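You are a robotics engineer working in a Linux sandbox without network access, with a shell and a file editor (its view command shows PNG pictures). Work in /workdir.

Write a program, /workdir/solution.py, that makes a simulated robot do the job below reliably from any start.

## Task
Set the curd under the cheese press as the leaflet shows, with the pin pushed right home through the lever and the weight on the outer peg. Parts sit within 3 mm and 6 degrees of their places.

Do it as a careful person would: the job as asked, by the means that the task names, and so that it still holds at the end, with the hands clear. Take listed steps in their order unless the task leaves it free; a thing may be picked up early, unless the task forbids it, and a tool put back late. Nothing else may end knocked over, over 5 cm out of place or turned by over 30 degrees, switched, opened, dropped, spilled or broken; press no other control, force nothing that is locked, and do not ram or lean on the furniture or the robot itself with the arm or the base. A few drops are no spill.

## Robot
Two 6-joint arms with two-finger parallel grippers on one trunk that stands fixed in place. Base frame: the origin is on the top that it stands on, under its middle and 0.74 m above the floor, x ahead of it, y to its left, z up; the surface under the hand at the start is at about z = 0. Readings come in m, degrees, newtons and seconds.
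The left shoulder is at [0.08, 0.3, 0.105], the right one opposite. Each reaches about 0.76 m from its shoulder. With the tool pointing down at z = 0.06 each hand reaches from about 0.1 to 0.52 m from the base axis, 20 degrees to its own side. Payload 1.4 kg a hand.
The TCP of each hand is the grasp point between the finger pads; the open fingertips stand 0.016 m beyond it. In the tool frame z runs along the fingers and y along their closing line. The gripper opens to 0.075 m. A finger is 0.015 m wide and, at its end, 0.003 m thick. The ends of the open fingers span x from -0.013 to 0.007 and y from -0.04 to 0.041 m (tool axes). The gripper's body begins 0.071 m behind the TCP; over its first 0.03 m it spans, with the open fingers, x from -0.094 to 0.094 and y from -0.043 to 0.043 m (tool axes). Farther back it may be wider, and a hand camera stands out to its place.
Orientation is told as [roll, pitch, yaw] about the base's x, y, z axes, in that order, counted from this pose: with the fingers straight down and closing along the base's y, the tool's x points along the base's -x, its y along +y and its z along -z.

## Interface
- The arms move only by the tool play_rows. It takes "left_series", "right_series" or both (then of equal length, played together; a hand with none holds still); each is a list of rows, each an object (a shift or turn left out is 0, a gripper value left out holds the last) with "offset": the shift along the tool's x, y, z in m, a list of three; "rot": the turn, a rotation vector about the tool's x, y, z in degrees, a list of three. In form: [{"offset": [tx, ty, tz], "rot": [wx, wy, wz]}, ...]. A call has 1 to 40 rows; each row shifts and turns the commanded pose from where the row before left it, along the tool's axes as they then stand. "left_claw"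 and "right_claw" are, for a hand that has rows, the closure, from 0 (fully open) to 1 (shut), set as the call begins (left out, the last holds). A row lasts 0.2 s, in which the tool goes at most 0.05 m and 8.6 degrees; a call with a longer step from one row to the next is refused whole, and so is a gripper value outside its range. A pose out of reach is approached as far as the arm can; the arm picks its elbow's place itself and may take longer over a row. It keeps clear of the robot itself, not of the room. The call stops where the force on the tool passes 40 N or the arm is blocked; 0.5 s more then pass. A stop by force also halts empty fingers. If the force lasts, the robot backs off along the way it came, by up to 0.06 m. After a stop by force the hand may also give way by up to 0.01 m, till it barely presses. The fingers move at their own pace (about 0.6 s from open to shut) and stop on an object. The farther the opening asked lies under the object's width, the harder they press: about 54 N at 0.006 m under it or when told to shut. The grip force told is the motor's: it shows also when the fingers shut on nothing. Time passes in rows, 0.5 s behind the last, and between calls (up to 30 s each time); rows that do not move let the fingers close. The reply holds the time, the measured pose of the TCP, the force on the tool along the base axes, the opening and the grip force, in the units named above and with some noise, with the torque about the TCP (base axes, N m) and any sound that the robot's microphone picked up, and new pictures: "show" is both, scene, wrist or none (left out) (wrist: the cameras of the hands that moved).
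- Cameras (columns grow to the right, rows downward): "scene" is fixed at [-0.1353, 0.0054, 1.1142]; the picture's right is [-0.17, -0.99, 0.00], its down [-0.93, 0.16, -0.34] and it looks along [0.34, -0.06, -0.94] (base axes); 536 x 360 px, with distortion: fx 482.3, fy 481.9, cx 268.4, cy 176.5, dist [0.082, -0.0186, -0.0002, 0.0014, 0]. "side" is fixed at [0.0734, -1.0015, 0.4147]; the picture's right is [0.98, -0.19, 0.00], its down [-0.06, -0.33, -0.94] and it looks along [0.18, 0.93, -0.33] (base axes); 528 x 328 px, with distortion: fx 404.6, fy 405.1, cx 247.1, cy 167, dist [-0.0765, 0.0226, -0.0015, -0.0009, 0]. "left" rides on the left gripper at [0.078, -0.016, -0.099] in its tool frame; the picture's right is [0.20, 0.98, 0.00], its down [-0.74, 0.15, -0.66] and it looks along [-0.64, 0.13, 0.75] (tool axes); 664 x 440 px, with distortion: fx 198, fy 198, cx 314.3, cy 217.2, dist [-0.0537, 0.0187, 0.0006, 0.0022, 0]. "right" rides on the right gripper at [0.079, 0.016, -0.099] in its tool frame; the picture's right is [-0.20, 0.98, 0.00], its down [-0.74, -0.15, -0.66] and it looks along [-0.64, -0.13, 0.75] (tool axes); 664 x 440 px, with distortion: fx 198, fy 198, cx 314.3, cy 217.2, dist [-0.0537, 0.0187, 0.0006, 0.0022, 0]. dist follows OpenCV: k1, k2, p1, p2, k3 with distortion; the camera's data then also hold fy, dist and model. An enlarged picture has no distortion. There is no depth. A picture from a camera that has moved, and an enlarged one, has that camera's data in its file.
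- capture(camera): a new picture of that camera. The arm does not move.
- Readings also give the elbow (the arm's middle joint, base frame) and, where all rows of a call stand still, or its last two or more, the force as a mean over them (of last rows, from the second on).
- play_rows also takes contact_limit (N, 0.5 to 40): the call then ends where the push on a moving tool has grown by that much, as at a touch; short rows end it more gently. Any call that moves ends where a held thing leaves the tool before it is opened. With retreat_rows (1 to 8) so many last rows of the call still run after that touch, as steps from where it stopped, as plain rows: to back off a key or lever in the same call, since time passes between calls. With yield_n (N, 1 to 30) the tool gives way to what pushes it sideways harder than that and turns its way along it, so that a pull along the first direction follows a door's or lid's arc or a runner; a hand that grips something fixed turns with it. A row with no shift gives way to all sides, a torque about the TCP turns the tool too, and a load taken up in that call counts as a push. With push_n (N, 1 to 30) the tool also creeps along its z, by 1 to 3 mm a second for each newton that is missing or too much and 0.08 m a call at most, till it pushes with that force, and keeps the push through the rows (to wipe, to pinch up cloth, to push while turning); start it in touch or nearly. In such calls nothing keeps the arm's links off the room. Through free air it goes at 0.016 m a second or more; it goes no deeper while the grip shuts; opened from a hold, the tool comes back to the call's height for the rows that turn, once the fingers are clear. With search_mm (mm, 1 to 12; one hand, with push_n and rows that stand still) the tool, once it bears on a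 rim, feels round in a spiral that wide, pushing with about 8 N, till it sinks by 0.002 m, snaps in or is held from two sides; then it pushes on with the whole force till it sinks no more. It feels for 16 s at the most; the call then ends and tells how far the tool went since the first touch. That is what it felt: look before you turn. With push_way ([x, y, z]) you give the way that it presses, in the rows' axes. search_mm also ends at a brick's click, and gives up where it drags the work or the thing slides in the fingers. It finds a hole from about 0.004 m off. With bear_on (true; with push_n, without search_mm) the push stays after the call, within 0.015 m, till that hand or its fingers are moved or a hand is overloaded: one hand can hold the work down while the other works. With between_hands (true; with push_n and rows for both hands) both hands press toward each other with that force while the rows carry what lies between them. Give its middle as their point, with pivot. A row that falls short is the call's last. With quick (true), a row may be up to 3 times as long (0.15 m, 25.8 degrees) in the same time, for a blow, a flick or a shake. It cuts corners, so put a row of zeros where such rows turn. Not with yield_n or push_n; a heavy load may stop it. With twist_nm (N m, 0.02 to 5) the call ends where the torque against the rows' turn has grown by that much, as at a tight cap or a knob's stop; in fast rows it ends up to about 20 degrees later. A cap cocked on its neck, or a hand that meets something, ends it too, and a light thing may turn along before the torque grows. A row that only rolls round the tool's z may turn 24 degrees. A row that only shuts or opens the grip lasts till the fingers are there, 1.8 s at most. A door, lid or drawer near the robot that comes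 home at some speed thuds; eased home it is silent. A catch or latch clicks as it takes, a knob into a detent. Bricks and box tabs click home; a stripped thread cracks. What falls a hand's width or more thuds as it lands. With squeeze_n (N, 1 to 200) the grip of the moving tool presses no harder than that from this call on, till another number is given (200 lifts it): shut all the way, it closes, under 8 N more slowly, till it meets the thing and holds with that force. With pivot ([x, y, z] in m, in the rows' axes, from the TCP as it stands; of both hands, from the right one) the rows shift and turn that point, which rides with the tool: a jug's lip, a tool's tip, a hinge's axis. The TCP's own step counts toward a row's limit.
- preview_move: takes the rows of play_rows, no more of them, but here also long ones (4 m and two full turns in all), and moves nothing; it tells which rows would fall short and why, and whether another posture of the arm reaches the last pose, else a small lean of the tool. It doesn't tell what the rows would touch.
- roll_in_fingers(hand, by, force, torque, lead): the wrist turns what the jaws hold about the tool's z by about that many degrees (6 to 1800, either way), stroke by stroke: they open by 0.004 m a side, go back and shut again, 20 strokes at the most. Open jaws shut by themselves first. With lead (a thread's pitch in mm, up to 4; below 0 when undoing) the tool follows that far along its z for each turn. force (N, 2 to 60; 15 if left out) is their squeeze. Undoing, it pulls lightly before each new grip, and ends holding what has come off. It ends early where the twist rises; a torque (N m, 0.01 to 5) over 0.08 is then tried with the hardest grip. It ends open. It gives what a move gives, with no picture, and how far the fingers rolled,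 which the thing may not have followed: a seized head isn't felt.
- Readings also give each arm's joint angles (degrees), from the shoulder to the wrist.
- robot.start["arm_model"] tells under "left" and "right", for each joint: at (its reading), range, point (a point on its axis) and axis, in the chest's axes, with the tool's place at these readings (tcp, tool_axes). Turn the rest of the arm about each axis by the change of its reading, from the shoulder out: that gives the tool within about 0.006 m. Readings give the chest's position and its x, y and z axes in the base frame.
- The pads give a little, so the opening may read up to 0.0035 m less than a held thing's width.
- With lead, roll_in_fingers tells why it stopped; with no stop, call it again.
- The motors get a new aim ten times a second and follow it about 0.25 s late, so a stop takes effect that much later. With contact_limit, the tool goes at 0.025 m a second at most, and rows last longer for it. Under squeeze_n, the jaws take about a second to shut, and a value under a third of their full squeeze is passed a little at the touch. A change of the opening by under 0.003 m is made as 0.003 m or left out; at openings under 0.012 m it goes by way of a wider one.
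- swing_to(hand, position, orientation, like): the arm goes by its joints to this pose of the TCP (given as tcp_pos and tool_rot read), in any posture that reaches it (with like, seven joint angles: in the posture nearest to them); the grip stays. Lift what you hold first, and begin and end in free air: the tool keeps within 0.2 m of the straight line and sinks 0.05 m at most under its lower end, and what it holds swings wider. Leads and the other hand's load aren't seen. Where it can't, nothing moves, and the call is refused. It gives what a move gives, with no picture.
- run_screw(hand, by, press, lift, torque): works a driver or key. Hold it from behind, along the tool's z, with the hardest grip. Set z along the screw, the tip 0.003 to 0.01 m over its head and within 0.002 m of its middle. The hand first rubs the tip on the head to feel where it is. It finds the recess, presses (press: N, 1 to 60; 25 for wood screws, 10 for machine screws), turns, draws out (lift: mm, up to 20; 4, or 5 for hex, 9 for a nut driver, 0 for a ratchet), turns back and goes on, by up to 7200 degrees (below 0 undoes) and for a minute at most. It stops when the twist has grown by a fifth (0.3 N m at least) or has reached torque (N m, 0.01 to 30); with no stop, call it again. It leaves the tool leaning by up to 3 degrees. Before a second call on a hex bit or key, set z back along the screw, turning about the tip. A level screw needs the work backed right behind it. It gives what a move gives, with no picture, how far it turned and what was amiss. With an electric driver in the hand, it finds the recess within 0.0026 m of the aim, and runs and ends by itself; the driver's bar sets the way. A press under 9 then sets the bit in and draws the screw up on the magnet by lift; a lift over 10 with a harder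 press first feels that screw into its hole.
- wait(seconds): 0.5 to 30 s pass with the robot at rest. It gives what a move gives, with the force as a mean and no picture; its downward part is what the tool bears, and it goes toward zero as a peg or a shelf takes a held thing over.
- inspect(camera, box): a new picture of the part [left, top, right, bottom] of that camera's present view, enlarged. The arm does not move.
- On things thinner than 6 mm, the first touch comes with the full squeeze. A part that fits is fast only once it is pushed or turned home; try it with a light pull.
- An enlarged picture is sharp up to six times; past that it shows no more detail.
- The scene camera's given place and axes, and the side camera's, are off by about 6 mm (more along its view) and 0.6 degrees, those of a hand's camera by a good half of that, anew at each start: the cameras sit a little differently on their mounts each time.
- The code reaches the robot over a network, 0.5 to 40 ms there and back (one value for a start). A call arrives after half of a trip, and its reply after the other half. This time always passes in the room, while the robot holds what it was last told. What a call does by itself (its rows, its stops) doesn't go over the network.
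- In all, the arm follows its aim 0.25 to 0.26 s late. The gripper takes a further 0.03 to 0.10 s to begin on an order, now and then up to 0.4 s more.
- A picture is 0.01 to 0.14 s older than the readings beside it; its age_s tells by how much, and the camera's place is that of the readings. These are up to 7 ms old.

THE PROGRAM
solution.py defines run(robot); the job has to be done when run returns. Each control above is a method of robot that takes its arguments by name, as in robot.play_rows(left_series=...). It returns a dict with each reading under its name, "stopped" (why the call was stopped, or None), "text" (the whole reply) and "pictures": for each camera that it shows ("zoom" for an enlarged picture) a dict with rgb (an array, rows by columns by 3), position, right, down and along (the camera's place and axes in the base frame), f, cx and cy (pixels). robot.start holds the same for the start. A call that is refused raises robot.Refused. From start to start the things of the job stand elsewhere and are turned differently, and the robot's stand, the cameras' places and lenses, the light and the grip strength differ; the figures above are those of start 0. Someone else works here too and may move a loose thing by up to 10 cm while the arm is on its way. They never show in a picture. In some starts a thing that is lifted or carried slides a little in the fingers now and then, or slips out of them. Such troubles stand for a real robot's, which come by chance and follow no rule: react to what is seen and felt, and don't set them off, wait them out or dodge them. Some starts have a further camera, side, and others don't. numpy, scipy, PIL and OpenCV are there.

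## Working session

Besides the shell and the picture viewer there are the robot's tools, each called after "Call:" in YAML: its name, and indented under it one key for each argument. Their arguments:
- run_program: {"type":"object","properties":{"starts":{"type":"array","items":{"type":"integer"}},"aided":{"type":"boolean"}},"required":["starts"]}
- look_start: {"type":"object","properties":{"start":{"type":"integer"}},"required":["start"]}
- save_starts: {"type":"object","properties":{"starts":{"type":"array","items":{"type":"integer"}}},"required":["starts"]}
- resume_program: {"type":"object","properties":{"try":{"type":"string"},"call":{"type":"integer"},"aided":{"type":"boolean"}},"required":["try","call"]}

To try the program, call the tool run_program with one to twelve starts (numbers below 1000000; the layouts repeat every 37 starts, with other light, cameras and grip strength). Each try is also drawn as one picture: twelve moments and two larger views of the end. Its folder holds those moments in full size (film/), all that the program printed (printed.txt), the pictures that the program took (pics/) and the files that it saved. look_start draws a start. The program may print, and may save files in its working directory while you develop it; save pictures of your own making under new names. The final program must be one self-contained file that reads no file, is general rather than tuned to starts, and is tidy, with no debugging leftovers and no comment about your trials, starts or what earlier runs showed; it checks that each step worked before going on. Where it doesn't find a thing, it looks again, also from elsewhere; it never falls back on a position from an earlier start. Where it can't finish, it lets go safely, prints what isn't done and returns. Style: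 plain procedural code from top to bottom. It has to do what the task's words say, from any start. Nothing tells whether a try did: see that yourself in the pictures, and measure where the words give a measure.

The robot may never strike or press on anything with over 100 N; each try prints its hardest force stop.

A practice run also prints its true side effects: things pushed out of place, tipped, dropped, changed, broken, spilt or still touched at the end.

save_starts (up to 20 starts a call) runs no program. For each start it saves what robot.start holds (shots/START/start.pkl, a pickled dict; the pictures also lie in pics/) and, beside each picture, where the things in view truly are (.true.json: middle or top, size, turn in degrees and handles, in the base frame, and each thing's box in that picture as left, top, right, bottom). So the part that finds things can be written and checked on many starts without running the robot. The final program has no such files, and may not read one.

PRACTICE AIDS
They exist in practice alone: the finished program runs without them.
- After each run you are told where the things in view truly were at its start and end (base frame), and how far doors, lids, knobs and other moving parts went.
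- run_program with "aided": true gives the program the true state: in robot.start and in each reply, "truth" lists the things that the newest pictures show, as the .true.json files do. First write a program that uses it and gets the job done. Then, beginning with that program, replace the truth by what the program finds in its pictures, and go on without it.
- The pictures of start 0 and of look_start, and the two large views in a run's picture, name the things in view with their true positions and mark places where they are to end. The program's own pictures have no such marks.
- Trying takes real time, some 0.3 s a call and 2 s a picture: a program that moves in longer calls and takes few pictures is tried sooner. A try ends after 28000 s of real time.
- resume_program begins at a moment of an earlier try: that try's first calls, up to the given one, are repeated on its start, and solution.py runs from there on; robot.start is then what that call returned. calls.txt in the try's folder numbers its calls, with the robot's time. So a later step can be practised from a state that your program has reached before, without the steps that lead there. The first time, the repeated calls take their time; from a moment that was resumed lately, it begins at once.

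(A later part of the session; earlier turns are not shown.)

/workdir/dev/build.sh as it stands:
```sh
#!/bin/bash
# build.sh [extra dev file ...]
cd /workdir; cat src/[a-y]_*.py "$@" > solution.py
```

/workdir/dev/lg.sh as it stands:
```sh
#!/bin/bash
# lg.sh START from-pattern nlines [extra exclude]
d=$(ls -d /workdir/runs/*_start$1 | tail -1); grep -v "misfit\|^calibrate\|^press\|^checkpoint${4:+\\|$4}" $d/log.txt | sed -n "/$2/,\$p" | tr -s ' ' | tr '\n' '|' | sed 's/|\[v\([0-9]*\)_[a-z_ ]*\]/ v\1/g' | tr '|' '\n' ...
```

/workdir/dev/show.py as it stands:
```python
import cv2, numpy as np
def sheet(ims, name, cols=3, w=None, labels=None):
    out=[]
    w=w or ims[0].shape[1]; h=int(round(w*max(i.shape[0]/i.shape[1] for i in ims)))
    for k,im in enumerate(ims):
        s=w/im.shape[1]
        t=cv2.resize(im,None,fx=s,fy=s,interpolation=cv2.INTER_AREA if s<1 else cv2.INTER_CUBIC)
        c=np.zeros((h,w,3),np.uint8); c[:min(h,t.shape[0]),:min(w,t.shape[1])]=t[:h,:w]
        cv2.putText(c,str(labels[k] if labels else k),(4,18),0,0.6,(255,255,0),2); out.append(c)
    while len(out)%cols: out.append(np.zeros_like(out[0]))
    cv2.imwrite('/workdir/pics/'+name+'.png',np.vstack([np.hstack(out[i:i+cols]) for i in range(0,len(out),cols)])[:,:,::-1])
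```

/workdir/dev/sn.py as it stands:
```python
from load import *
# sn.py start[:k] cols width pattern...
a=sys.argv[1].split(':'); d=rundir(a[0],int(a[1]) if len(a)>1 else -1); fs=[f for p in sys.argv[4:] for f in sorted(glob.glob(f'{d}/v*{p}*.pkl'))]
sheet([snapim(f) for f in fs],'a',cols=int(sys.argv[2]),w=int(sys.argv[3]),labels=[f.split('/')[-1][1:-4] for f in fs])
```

```bash
cd /workdir; grep -m1 "^survey" runs/039_start31/log.txt; dev/lg.sh 31 "===== lever" 175 "^settle\|^feel"; ls runs/039_start31 | grep cp
```

```text
survey {'leaflet': 0.92, 'cheeses': 0.24, 'dish': 0.76, 'curd': 0.88, 'lever': 0.74, 'follower': 0.81, 'pin': 0.72, 'slate': 0.83, 'weight': 0.54, 'mould': 0.81, 'pin rest': 0.57, 'rod rest': 0.82, 'lever rest': 0.11, 'rod': 0.65}
===== lever
choose pin [-inf 4.15] 5.65 right None
choose weight [-inf 5.72] 7.22 right None
choose lever [ -inf -3.13] 0.71 right [ 204. -12. 11. -0. -0. -140.]
look lever 0.72 [ 5.8 -1.6 0.8 -2.7 0.4 -1.8] [ 536. -597.9 37.8] v071
plan right 1.24 102 [ -23. 51. 59. 56. 20. -118.] vetoes 0
look lever 0.78 [-1.4 0.2 2.5 0.7 -2.1 1.7] [ 537.4 -597.6 39.5] v072
plan right -0.07 102 [ -23. 48. 63. 52. 18. -120.] vetoes 0
look lever 0.85 [-0.9 -0.5 -1. -0.8 1.4 -0.1] [ 536.6 -597.9 39.5] v073
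plan right 0.06 102 [ -23. 49. 61. 54. 19. -120.] vetoes 0
TEXT 279 play_rows ['right hand out of reach, approached as far as the arm can: row 1 (row 1: joint 6 at its end (1 is at the shoulder); short by 0.00
TEXT 282 play_rows ['right hand out of reach, approached as far as the arm can: row 1 (row 1: joint 6 at its end (1 is at the shoulder); short by 0.00
closed lever 0.0137 [-0.5 -0.3 -2.2 0.1 0.8 2. ]
TEXT 287 play_rows ['right hand out of reach, approached as far as the arm can: row 1 (row 1: joint 6 at its end (1 is at the shoulder); short by 0.00
grip lever 0.28 0.25 [ 0.4 0.3 0.3 0.2 0.2 -0.2] 0.0137
TROUBLE the lever is not in the fingers as it should be 
plan right 1.72 42 [ 36. 33. 92. 63. -17. 59.] vetoes 0 v076 v077
grip lever 0.15 0.17 [ 0.2 0.7 0.1 -0.2 0.1 0. ] 0.0137
===== lever
choose pin [-inf 4.15] 6.65 right None
choose weight [-inf 5.72] 8.22 right None
choose lever [-inf 2.22] 4.72 right None
look lever 0.73 [ 3.2 0.6 -2.8 0.5 0.5 -1.4] [282.8 -37.6 22.4] v078
plan right 2.21 101 [ 39. 27. 97. 57. -10. 62.] vetoes 0
look lever 0.88 [-1.6 -4.2 0.7 -0.1 0.3 -1.2] [282.2 -39.7 23.5] v079
plan right 2.13 101 [ 39. 27. 98. 57. -10. 63.] vetoes 0
look lever 0.87 [-0. 0.9 0.2 0.1 0. 0. ] [282.2 -38.8 23.8] v080
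plan right 2.16 101 [ 39. 27. 98. 57. -10. 63.] vetoes 0
closed lever 0.0137 [ 0.7 -0.9 -1.6 -0. 0.2 -0.3] v081 v082
grip lever 0.61 0.61 [ 1.3 -1.2 2.2 0.2 -1.4 -0.5] 0.0137
plan right -0.7 0 [ 20. -6. 103. 82. 11. -67.] vetoes 0 v083 v084
grip lever 0.74 0.71 [ 0.1 0.1 0.1 -0.6 -0.1 0. ] 0.0137 v085 v086 v087
grip lever 0.74 0.72 [-0.1 -0. 0.1 -0.2 -0.1 -0. ] 0.0137 v088
grip lever 0.78 0.78 [ 0. 0.1 -0.1 0. 0.1 -0.1] 0.0137
inside lever [1. 4.6 0.2] v089
grip lever 0.78 0.78 [ 0. 0.1 0. 0. 0.2 -0. ] 0.0137
inside lever [-0.9 0.9 0.4] v090
placed lever True 0.69 [-0.3 0.5 -1.7 -0.6 -0.4 -0.5] v091
seated lever [-1.7 0.5 0.9]
===== pin
choose pin [-inf 4.15] 5.65 right None
plan right 4.15 43 [-32. 14. 112. 31. -7. -17.] vetoes 0
look pin 0.87 [ 0.5 -2.8 1.4 -0.1 -0.5 0.3] [ 408.6 -487.3 11.5] v092
plan right 4.29 43 [-32. 14. 112. 31. -7. -18.] vetoes 0
look pin 0.89 [-0.3 -0.1 0.1 -0. -0.2 -0. ] [ 408.3 -487.4 11.7] v093
plan right 4.38 43 [-32. 14. 112. 31. -7. -18.] vetoes 0
closed pin 0.0186 [-0.5 -1. -1.1 -0.2 0. -0.5] v094
grip pin 0.85 0.85 [-0.5 -0.4 -0.5 -0.1 -0.3 -0.2] 0.0186
plan right 2.18 0 [ 19. -26. 117. 61. -7. 25.] vetoes 0 v095
grip pin 0.93 0.93 [-0.1 -0.1 0. -0. -0.1 -0.1] 0.0186 v096 v097
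grip pin 0.95 0.95 [-0.2 -0. 0.3 0. -0.1 0. ] 0.0186 v098
grip pin 0.91 0.91 [ 0.2 -0. -0.1 0. -1.6 0. ] 0.0186
inside pin [-0.1 0.2 2. ] v099
grip pin 0.88 0.88 [-0.1 -0. 0.1 -0. 0.4 -0. ] 0.0186
inside pin [1.4 0.8 1. ]
plan right 2.72 8 [ 38. -28. 117. 62. 18. 36.] vetoes 0 v100
push [ 6.1 0.2 3.2 -0.4 -6. -1.3] [-11.2 -0.5 6.8] v101
placed pin True 0.92 [ 0.3 0.8 -0.4 1.7 -0.9 -0. ] v102
seated pin [0.4 0.9 1.9]
===== weight
choose weight [-inf 5.62] 7.12 right None
plan right 5.62 15 [ 66. -12. 138. 45. 30. 82.] vetoes 0
look weight 0.08 [13.1 15.6 8.4 7.1 -0.2 -0. ] [ 219.7 -114.3 30.6] v103
 leaning weight 0.29 0.42
search near weight 0.42 v104
plan right 2.32 59 [ 60. 28. 107. 65. 34. -67.] vetoes 0
look weight 0.07 [-11.6 12.1 14. -0.1 0. 0. ] [ 305.9 -121.3 38.1] v105
 leaning weight 0.15 0.34
search near weight 0.34 v106
TROUBLE the weight is not where it was 
===== weight
 leaning weight 0.44 0.3
survey {'leaflet': 0.93, 'cheeses': 0.24, 'dish': 0.76, 'curd': 0.88, 'lever': 0.74, 'follower': 0.81, 'pin': 0.72, 'slate': 0.84, 'weight': 0.44, 'mo
choose weight [-inf -inf] 1.7 right [ 194. -76. 22. -127. 0. 127.]
TEXT 430 play_rows ["right hand out of reach, approached as far as the arm can: row 8 (row 8: the arm can't take that pose from this posture; short by
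TEXT 431 play_rows ["right hand out of reach, approached as far as the arm can: row 2 (row 2: the arm can't take that pose from this posture; short by
plan right 3.2 76 [ 4. 18. 108. 50. -10. 96.] vetoes 0
look weight 0.34 [ -3.2 -11.2 14.1 -0. -1.3 -0.3] [ 400.2 -221.1 36.2] v108
 leaning weight 0.5 0.49
search near weight 0.5 v109
plan right -0.63 84 [ 9. 26. 95. 55. 0. 101.] vetoes 0
look weight 0.14 [ 8.6 -13.1 -0.2 -0. 0.8 7.6] [ 452.8 -211.7 21.2] v110
 leaning weight 0.34 0.44
search near weight 0.44 v111
TROUBLE the weight cannot be taken as planned 
===== weight
choose weight [ -inf -6.67] 1.23 right [ 134. -132. 0. 0. 0. 0.]
plan right 0.73 55 [ 1. 11. 102. 69. -24. -22.] vetoes 0
look weight 0.14 [-3.5 9.3 6.5 0.1 -0.2 -0.1] [ 328.7 -227.3 89.9] v112
 leaning weight 0.25 0.25
search near weight 0.25 v113
TROUBLE the weight is not where it was 
===== weight
 leaning weight 0.44 0.3
survey {'leaflet': 0.93, 'cheeses': 0.23, 'dish': 0.76, 'curd': 0.88, 'lever': 0.74, 'follower': 0.81, 'pin': 0.72, 'slate': 0.86, 'weight': 0.44, 'mo
choose weight [-inf -inf] 1.69 right [ 147. -114. 22. -104. 38. 104.]
plan right 3.19 72 [ 3. 19. 109. 48. -15. 95.] vetoes 0
look weight 0.38 [-3.7 12.8 13.4 -0. -1.6 -0.4] [ 399.7 -188.8 35.7] v115
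 leaning weight 0.48 0.45
search near weight 0.48 v116
plan right -1.09 77 [ 8. 25. 97. 53. -5. 101.] vetoes 0
look weight 0.29 [ 8.4 -16.4 -1.1 -0. 0.3 7. ] [ 451.7 -207.9 21. ] v117
 leaning weight 0.37 0.36
search near weight 0.37 v118
TROUBLE the weight is not where it was 
===== weight
 leaning weight 0.45 0.29
survey {'leaflet': 0.93, 'cheeses': 0.21, 'dish': 0.76, 'curd': 0.88, 'lever': 0.74, 'follower': 0.81, 'pin': 0.72, 'slate': 0.86, 'weight': 0.45, 'mo
choose weight [-inf -inf] 1.71 right [ 222. -92. 22. -104. 38. 104.]
plan right 3.21 73 [ 3. 18. 108. 50. -10. 96.] vetoes 0
look weight 0.37 [-3.6 4.3 13.9 -0. -1.5 -0.2] [ 399.8 -206.4 36.1] v120
 leaning weight 0.48 0.48
search near weight 0.48 v121
plan right 0.33 95 [ 6. 25. 97. 53. -5. 99.] vetoes 0
look weight 0.28 [ 9.1 -16.2 0.4 -0. 0.4 7.5] [ 452.1 -220.3 22.2] v122
 leaning weight 0.3 0.32
search near weight 0.32 v123
TROUBLE the weight is not where it was 
===== weight
TEXT 494 play_rows ["right hand out of reach, approached as far as the arm can: row 7 (row 7: the arm can't take that pose from this posture; short by
 leaning weight 0.47 0.28
survey {'leaflet': 0.92, 'cheeses': 0.23, 'dish': 0.76, 'curd': 0.88, 'lever': 0.74, 'follower': 0.81, 'pin': 0.72, 'slate': 0.85, 'weight': 0.47, 'mo
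choose weight [-inf -inf] 1.74 right [ 190. -91. 22. -116. 21. 116.]
plan right 3.24 93 [ 3. 19. 109. 48. -15. 95.] vetoes 0
look weight 0.38 [-3.1 8. 13.7 -0. -1.1 -0.5] [ 400.3 -192.5 35.7] v125
search near weight 0.5 v126
plan right 3.3 43 [28. 27. 92. 39. 10. 29.] vetoes 0
look weight 0.06 [1.7 4. 2.5 0.1 6.5 0.6] [ 445.8 -104.7 21.9] v127
 leaning weight 0.16 0.21
search near weight 0.21 v128
TROUBLE the weight is not where it was 
===== weight
TEXT 517 play_rows ["right hand out of reach, approached as far as the arm can: row 7 (row 7: the arm can't take that pose from this posture; short by
 leaning weight 0.48 0.28
survey {'leaflet': 0.92, 'cheeses': 0.22, 'dish': 0.76, 'curd': 0.88, 'lever': 0.74, 'follower': 0.81, 'pin': 0.72, 'slate': 0.86, 'weight': 0.48, 'mo
choose weight [-inf -inf] 1.16 left [ 187. -102. 22. -16. 89. 16.]
plan left 2.66 87 [-50. 56. 51. 34. 32. 37.] vetoes 0
look weight 0.13 [ -4.1 -11.7 0.5 -0. -0.2 -0. ] [ 397.9 -213.2 22.6] v130
 leaning weight 0.23 0.18
search near weight 0.23 v131
TROUBLE the weight is not where it was 
===== weight
 leaning weight 0.43 0.28
survey {'leaflet': 0.92, 'cheeses': 0.23, 'dish': 0.76, 'curd': 0.88, 'lever': 0.74, 'follower': 0.81, 'pin': 0.72, 'slate': 0.85, 'weight': 0.43, 'mo
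choose weight [-inf -inf] 1.77 right [ 219. -104. 22. -104. 38. 104.]
plan right 3.27 76 [ 10. 19. 105. 54. 5. 102.] vetoes 0
look weight 0.37 [-3.3 0.3 12.3 -0. -2. -0.4] [ 400.1 -218. 34.6] v133
 leaning weight 0.44 0.47
search near weight 0.47 v134
TROUBLE the weight cannot be taken as planned 
===== weight
choose weight [-inf -inf] -inf left None
 leaning weight 0.22 0.38
search near weight 0.38 v135
 leaning weight 0.3 0.26
search near weight 0.3 v136
 leaning weight 0.45 0.45
search near weight 0.45 v137
TROUBLE the weight cannot be taken as it lies 
===== weight
choose weight [-inf -inf] -inf left None
 leaning weight 0.36 0.44
search near weight 0.44 v138
TROUBLE the weight cannot be taken as it lies 
===== weight
choose weight [-inf -inf] 1.73 right [ 146. -143. 22. 116. 21. -116.]
plan right 3.23 96 [ -2. 19. 109. 39. -15. 91.] vetoes 0
look weight 0.44 [ 3.3 -7.7 -3.7 0. 9.3 0.1] [ 447. -234.8 18.2] v139
 leaning weight 0.47 0.38
search near weight 0.47 v140
TROUBLE the weight cannot be taken as planned 
===== weight
choose weight [-inf -inf] -inf left None
 leaning weight 0.27 0.33
search near weight 0.33 v141
cp060_dish.pkl
cp102_mould.pkl
cp144_curd.pkl
cp184_follower.pkl
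cp224_rod.pkl
cp264_lever.pkl
cp304_lever.pkl
cp355_pin.pkl
cp406_weight.pkl
cp429_weight.pkl
cp442_weight.pkl
cp459_weight.pkl
cp481_weight.pkl
cp504_weight.pkl
cp527_weight.pkl
cp545_weight.pkl
cp559_weight.pkl
cp568_weight.pkl
cp600_weight.pkl
```

```bash
cd /workdir/dev; python sn.py 31 1 1500 001_survey; cp ../pics/a.png ../pics/b.png; python sn.py 31 3 500 104 109 111 116 126 137
```

```text
(no output)
```

View /workdir/pics/b.png

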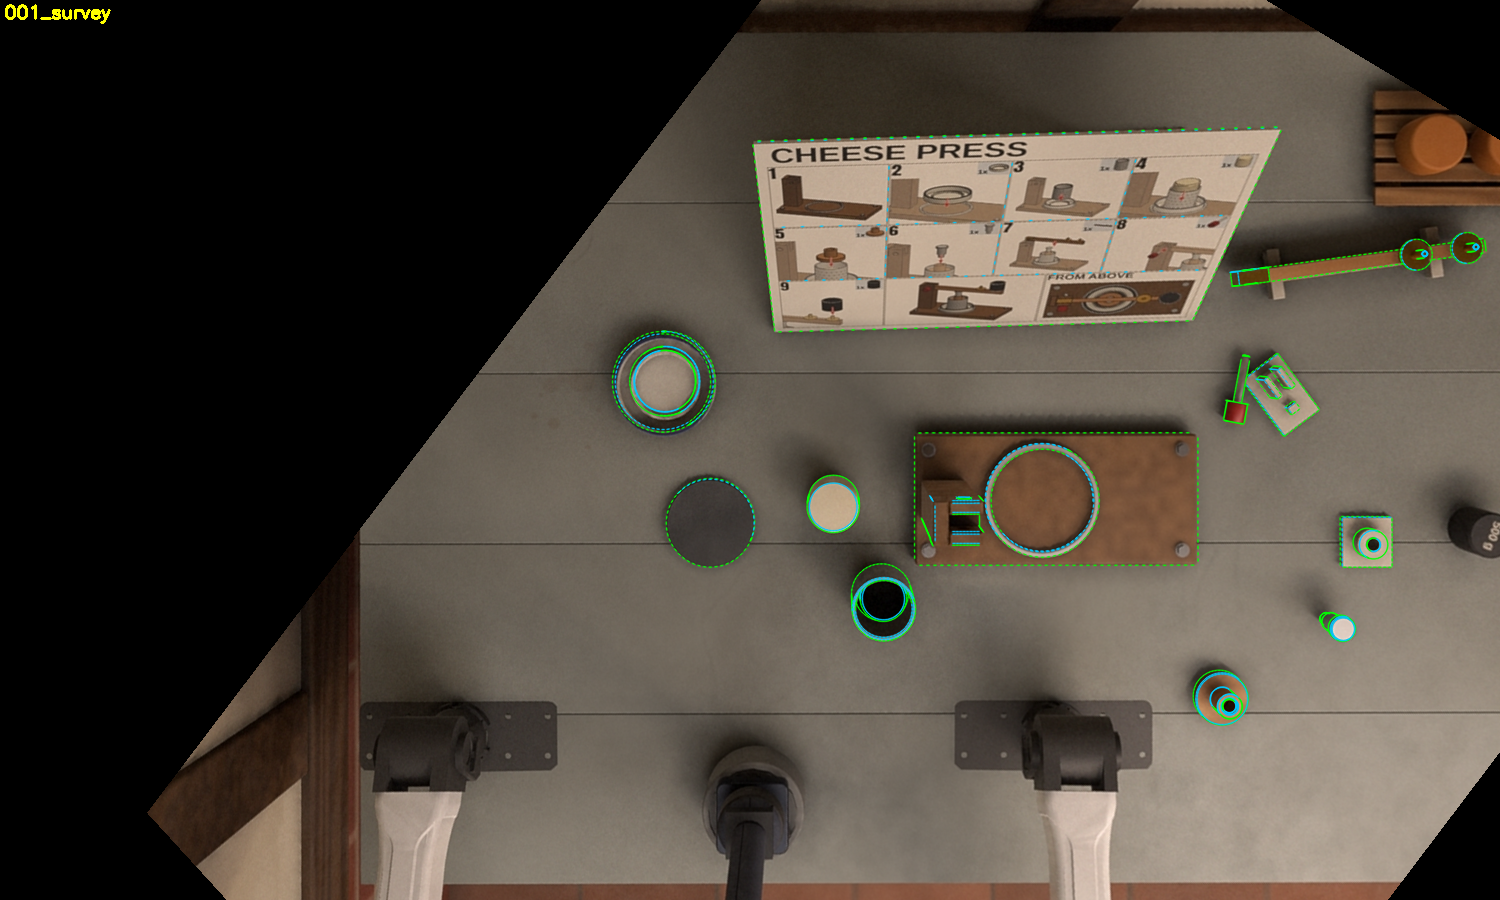

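View /workdir/pics/a.png

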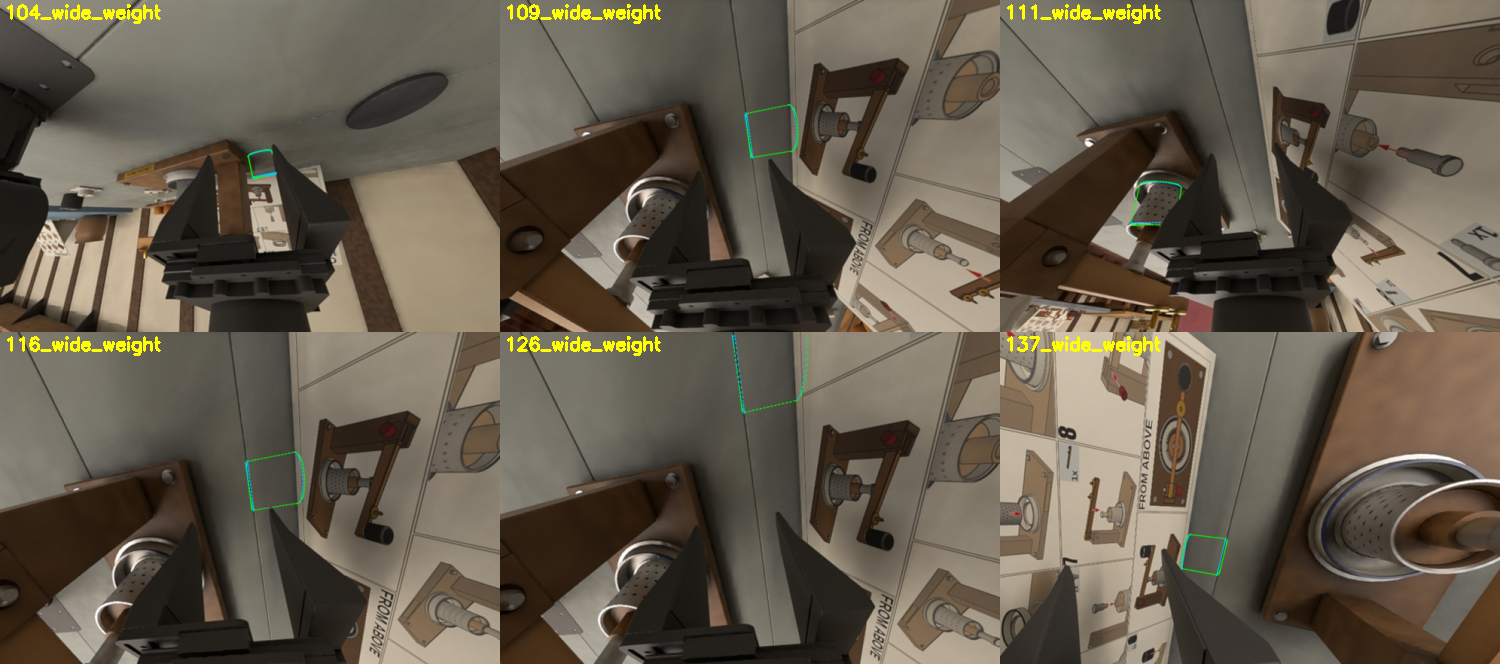

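```bash
cd /workdir/dev; python sn.py 31 2 700 074 075 076 082; cp ../pics/a.png ../pics/b.png; python sn.py 29 3 560 073 074 076 079 080 081
```

```text
(no output)
```

View /workdir/pics/b.png

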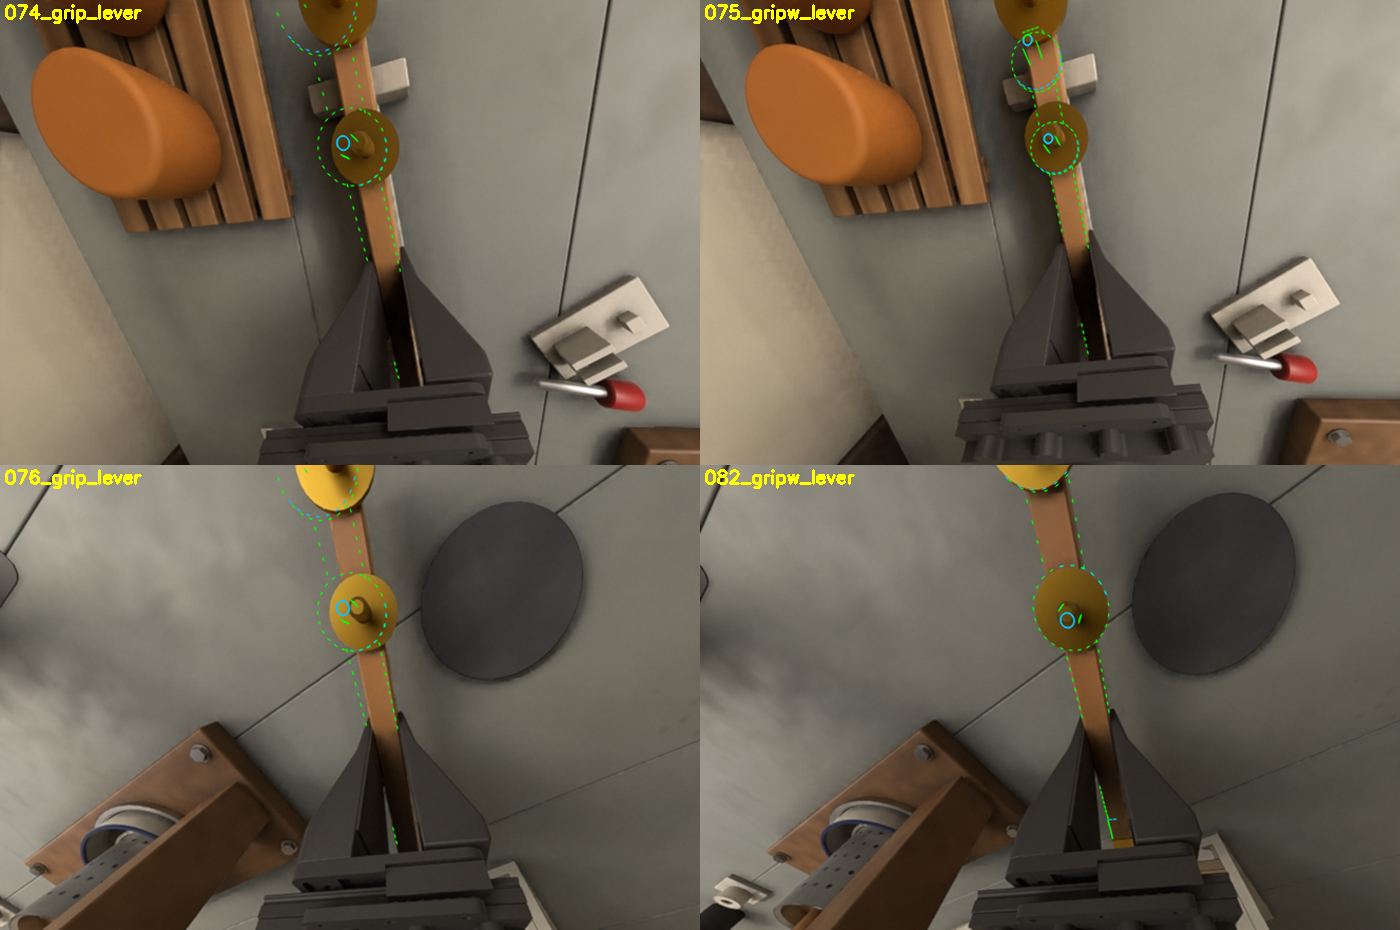

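View /workdir/pics/a.png

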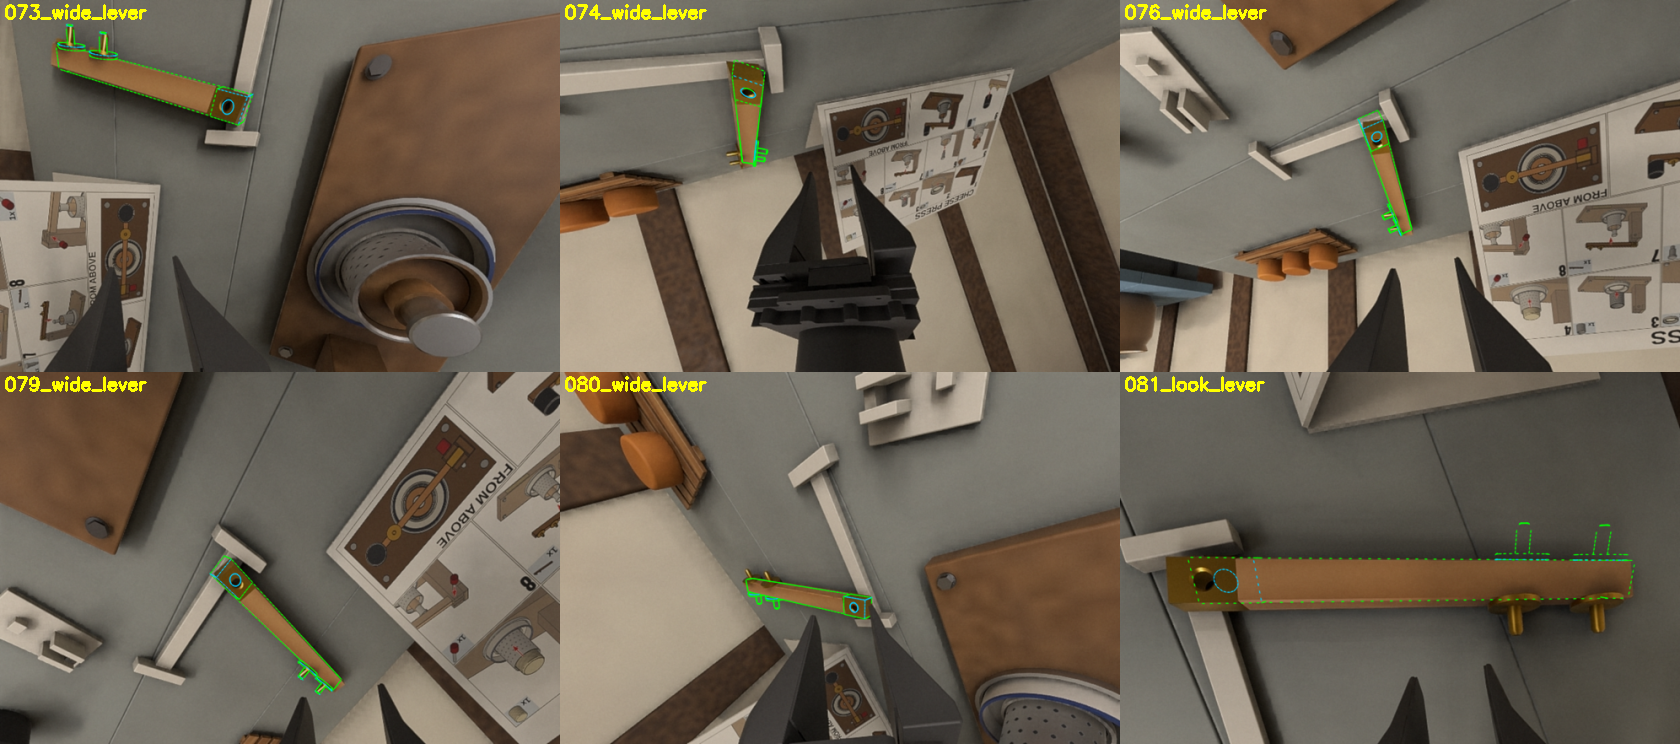

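Call:
save_starts:
  starts: [20,21,22,23,24,25,26,27,28,29,30,31]

```text
shots/20: start.pkl, pics/000_scene.true.json, pics/000_right.true.json, pics/000_left.true.json, pics/000_side.true.json
shots/21: start.pkl, pics/000_scene.true.json, pics/000_right.true.json, pics/000_left.true.json, pics/000_side.true.json
shots/22: start.pkl, pics/000_scene.true.json, pics/000_right.true.json, pics/000_left.true.json, pics/000_side.true.json
shots/23: start.pkl, pics/000_scene.true.json, pics/000_right.true.json, pics/000_left.true.json, pics/000_side.true.json
shots/24: start.pkl, pics/000_scene.true.json, pics/000_right.true.json, pics/000_left.true.json, pics/000_side.true.json
shots/25: start.pkl, pics/000_scene.true.json, pics/000_right.true.json, pics/000_left.true.json, pics/000_side.true.json
shots/26: start.pkl, pics/000_scene.true.json, pics/000_right.true.json, pics/000_left.true.json, pics/000_side.true.json
shots/27: start.pkl, pics/000_scene.true.json, pics/000_right.true.json, pics/000_left.true.json, pics/000_side.true.json
shots/28: start.pkl, pics/000_scene.true.json, pics/000_right.true.json, pics/000_left.true.json, pics/000_side.true.json
shots/29: start.pkl, pics/000_scene.true.json, pics/000_right.true.json, pics/000_left.true.json, pics/000_side.true.json
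shots/30: start.pkl, pics/000_scene.true.json, pics/000_right.true.json, pics/000_left.true.json, pics/000_side.true.json
shots/31: start.pkl, pics/000_scene.true.json, pics/000_right.true.json, pics/000_left.true.json, pics/000_side.true.json
```

```bash
cd /workdir/dev; cat tl.py; ls ../shots | tr '\n' ' '; ls *.py | tr '\n' ' '; python - <<'E'
from load import *
import json
print(json.load(open('/workdir/shots/29/pics/000_scene.true.json')).__class__)
t=json.load(open('/workdir/shots/29/pics/000_scene.true.json')); print(json.dumps(t)[:1500])
E
```

```text
import json,glob,os
def truth(s):
    d={}
    for f in glob.glob(f'/workdir/shots/{s}/pics/*.true.json'):
        for t in json.load(open(f))['things']:
            d[t['name']]=t
    return d
if __name__=='__main__':
    for n in ['whey dish','cheese mould','cheese curd','wooden follower','push rod','press lever','pivot pin','iron weight']:
        print(n)
        for s in range(20):
            t=truth(s).get(n)
            print('  ',s,*( [t['centre'],t['size'] if s==0 or t['size']!=p else '',t['yaw'],t['tilt'],t['foot_top_z']] if t else ['-']), end=';' if s%2==0 else '\n')
            if t: p=t['size']
    print(set(k for s in range(20) for k in truth(s)))
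0 1 10 11 12 13 14 15 16 17 18 19 2 20 21 22 23 24 25 26 27 28 29 3 30 31 4 5 6 7 8 9 ba.py ba2.py ba3.py e1.py e2.py e3.py ed.py err.py err2.py final1.py gr.py gr2.py kin.py load.py mot.py r_all.py r_dish.py r_pin.py refine.py show.py sn.py surv.py t_c.py t_col.py t_curd.py t_err3.py t_err4.py t_f9.py t_f9b.py t_feet.py t_g.py t_host.py t_leaf.py t_lean.py t_lev.py t_m2.py t_map.py t_mem.py t_mem2.py t_park.py t_plan.py t_post.py t_r85.py t_rod.py t_search.py t_seat.py t_self.py t_self2.py t_self3.py t_self4.py t_self5.py t_self6.py t_self7.py t_self8.py t_side.py t_surv2.py t_surv3.py t_surv4.py t_tone.py t_why.py tl.py vis.py x1.py x2.py x3.py x4.py x5.py x6.py x_drop.py x_lev.py x_push.py x_stack.py x_swing.py <class 'dict'>
{"time_s": 0.0, "things": [{"name": "whey dish", "centre": [0.376, 0.011, 0.011], "size": [0.1, 0.1, 0.022], "yaw": -79.0, "tilt": 0, "foot_top_z": [0.0, 0.022], "box": [210, 210, 239, 238]}, {"name": "cheese mould", "centre": [0.138, 0.129, 0.035], "size": [0.06, 0.06, 0.07], "yaw": 136.0, "tilt": 0, "foot_top_z": [0.0, 0.07], "box": [281, 251, 299, 269]}, {"name": "cheese curd", "centre": [0.38, 0.188, 0.024], "size": [0.051, 0.051, 0.048], "yaw": -33.0, "tilt": 0, "foot_top_z": [0.0, 0.048], "box": [211, 267, 228, 283]}, {"name": "wooden follower", "centre": [0.173, -0.333, 0.018], "size": [0.052, 0.052, 0.036], "yaw": -25.0, "tilt": 0, "foot_top_z": [0.0, 0.036], "box": [276, 130, 289, 144]}, {"name": "push rod", "centre": [0.145, -0.542, 0.022], "size": [0.024, 0.024, 0.044], "yaw": 128.0, "tilt": 0, "foot_top_z": [0.0, 0.044], "box": [288, 81, 294, 90]}, {"name": "press lever", "centre": [0.555, -0.353, 0.015], "size": [0.245, 0.03, 0.041], "yaw": -17.0, "tilt": 90, "foot_top_z": [0.0, 0.03], "box": [153, 116, 214, 138]}, {"name": "pivot pin",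 "centre": [0.31, -0.417, 0.01], "size": [0.02, 0.067, 0.02], "yaw": 170.0, "tilt": 44, "foot_top_z": [-0.004, 0.024], "box": [244, 110, 251, 125]}, {"name": "iron weight", "centre": [0.33, -0.563, 0.023], "size": [0.045, 0.045, 0.045], "yaw": -95.0, "tilt": 0, "foot_top_z": [0.0, 0.045], "box": [239, 72, 251, 86]}, {"name": "lever rest", "centre": [0.442, -0.366, 0.007], "size": [0.172, 0.05, 0.014], "yaw": -94.0, "tilt": 0, "foot
```

```bash
cd /workdir; wc -l src/*.py; cat dev/go.sh dev/final.sh; cat dev/ed.py
```

```text
   151 src/a_core.py
   286 src/b_shapes.py
   172 src/c_vision.py
   142 src/d_arms.py
   208 src/e_motion.py
   238 src/f_search.py
   101 src/g_survey.py
   298 src/h_hand.py
   233 src/i_plan.py
   388 src/j_steps.py
    28 src/y_debug.py
  2245 total
#!/bin/bash
# go.sh [resume pattern]
cd /workdir; dev/build.sh; echo "RESUME='$1'" >> solution.py; python -c "import ast;ast.parse(open('solution.py').read())"; python -m pyflakes solution.py 2>/dev/null
#!/bin/bash
# the tidy build
cd /workdir; python - <<'P'
import glob,re
t=''.join(open(f).read() for f in sorted(glob.glob('src/[a-x]_*.py')))
t=''.join(l for l in t.splitlines(True) if not l.rstrip().endswith('#dbg'))
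t=t.replace('set_up(robot) if not RESUME else resume(robot)','set_up(robot)')
t=re.sub(r'\n{4,}','\n\n\n',t).rstrip()+'\n'
open('solution.py','w').write(t)
P
wc solution.py; grep -n "dbg\|RESUME\|say(\|snap(\|UNITS\|open(\|pickle" solution.py
def sub(f,a,b,n=1):
    f='/workdir/src/'+f; s=open(f).read(); assert s.count(a)>=1,(f,a); open(f,'w').write(s.replace(a,b) if n==0 else s.replace(a,b,n))
def put(f,name,text):
    """replace top-level def name (up to the next top-level statement) by text"""
    import re
    f='/workdir/src/'+f; s=open(f).read(); a=s.index('\ndef '+name+'(')+1
    m=re.search(r'\n\n\n(?=\S)|\n*\Z',s[a:]); open(f,'w').write(s[:a]+text.strip('\n')+s[a+m.start():] if text.strip() else s[:a]+s[a+m.end():])
```

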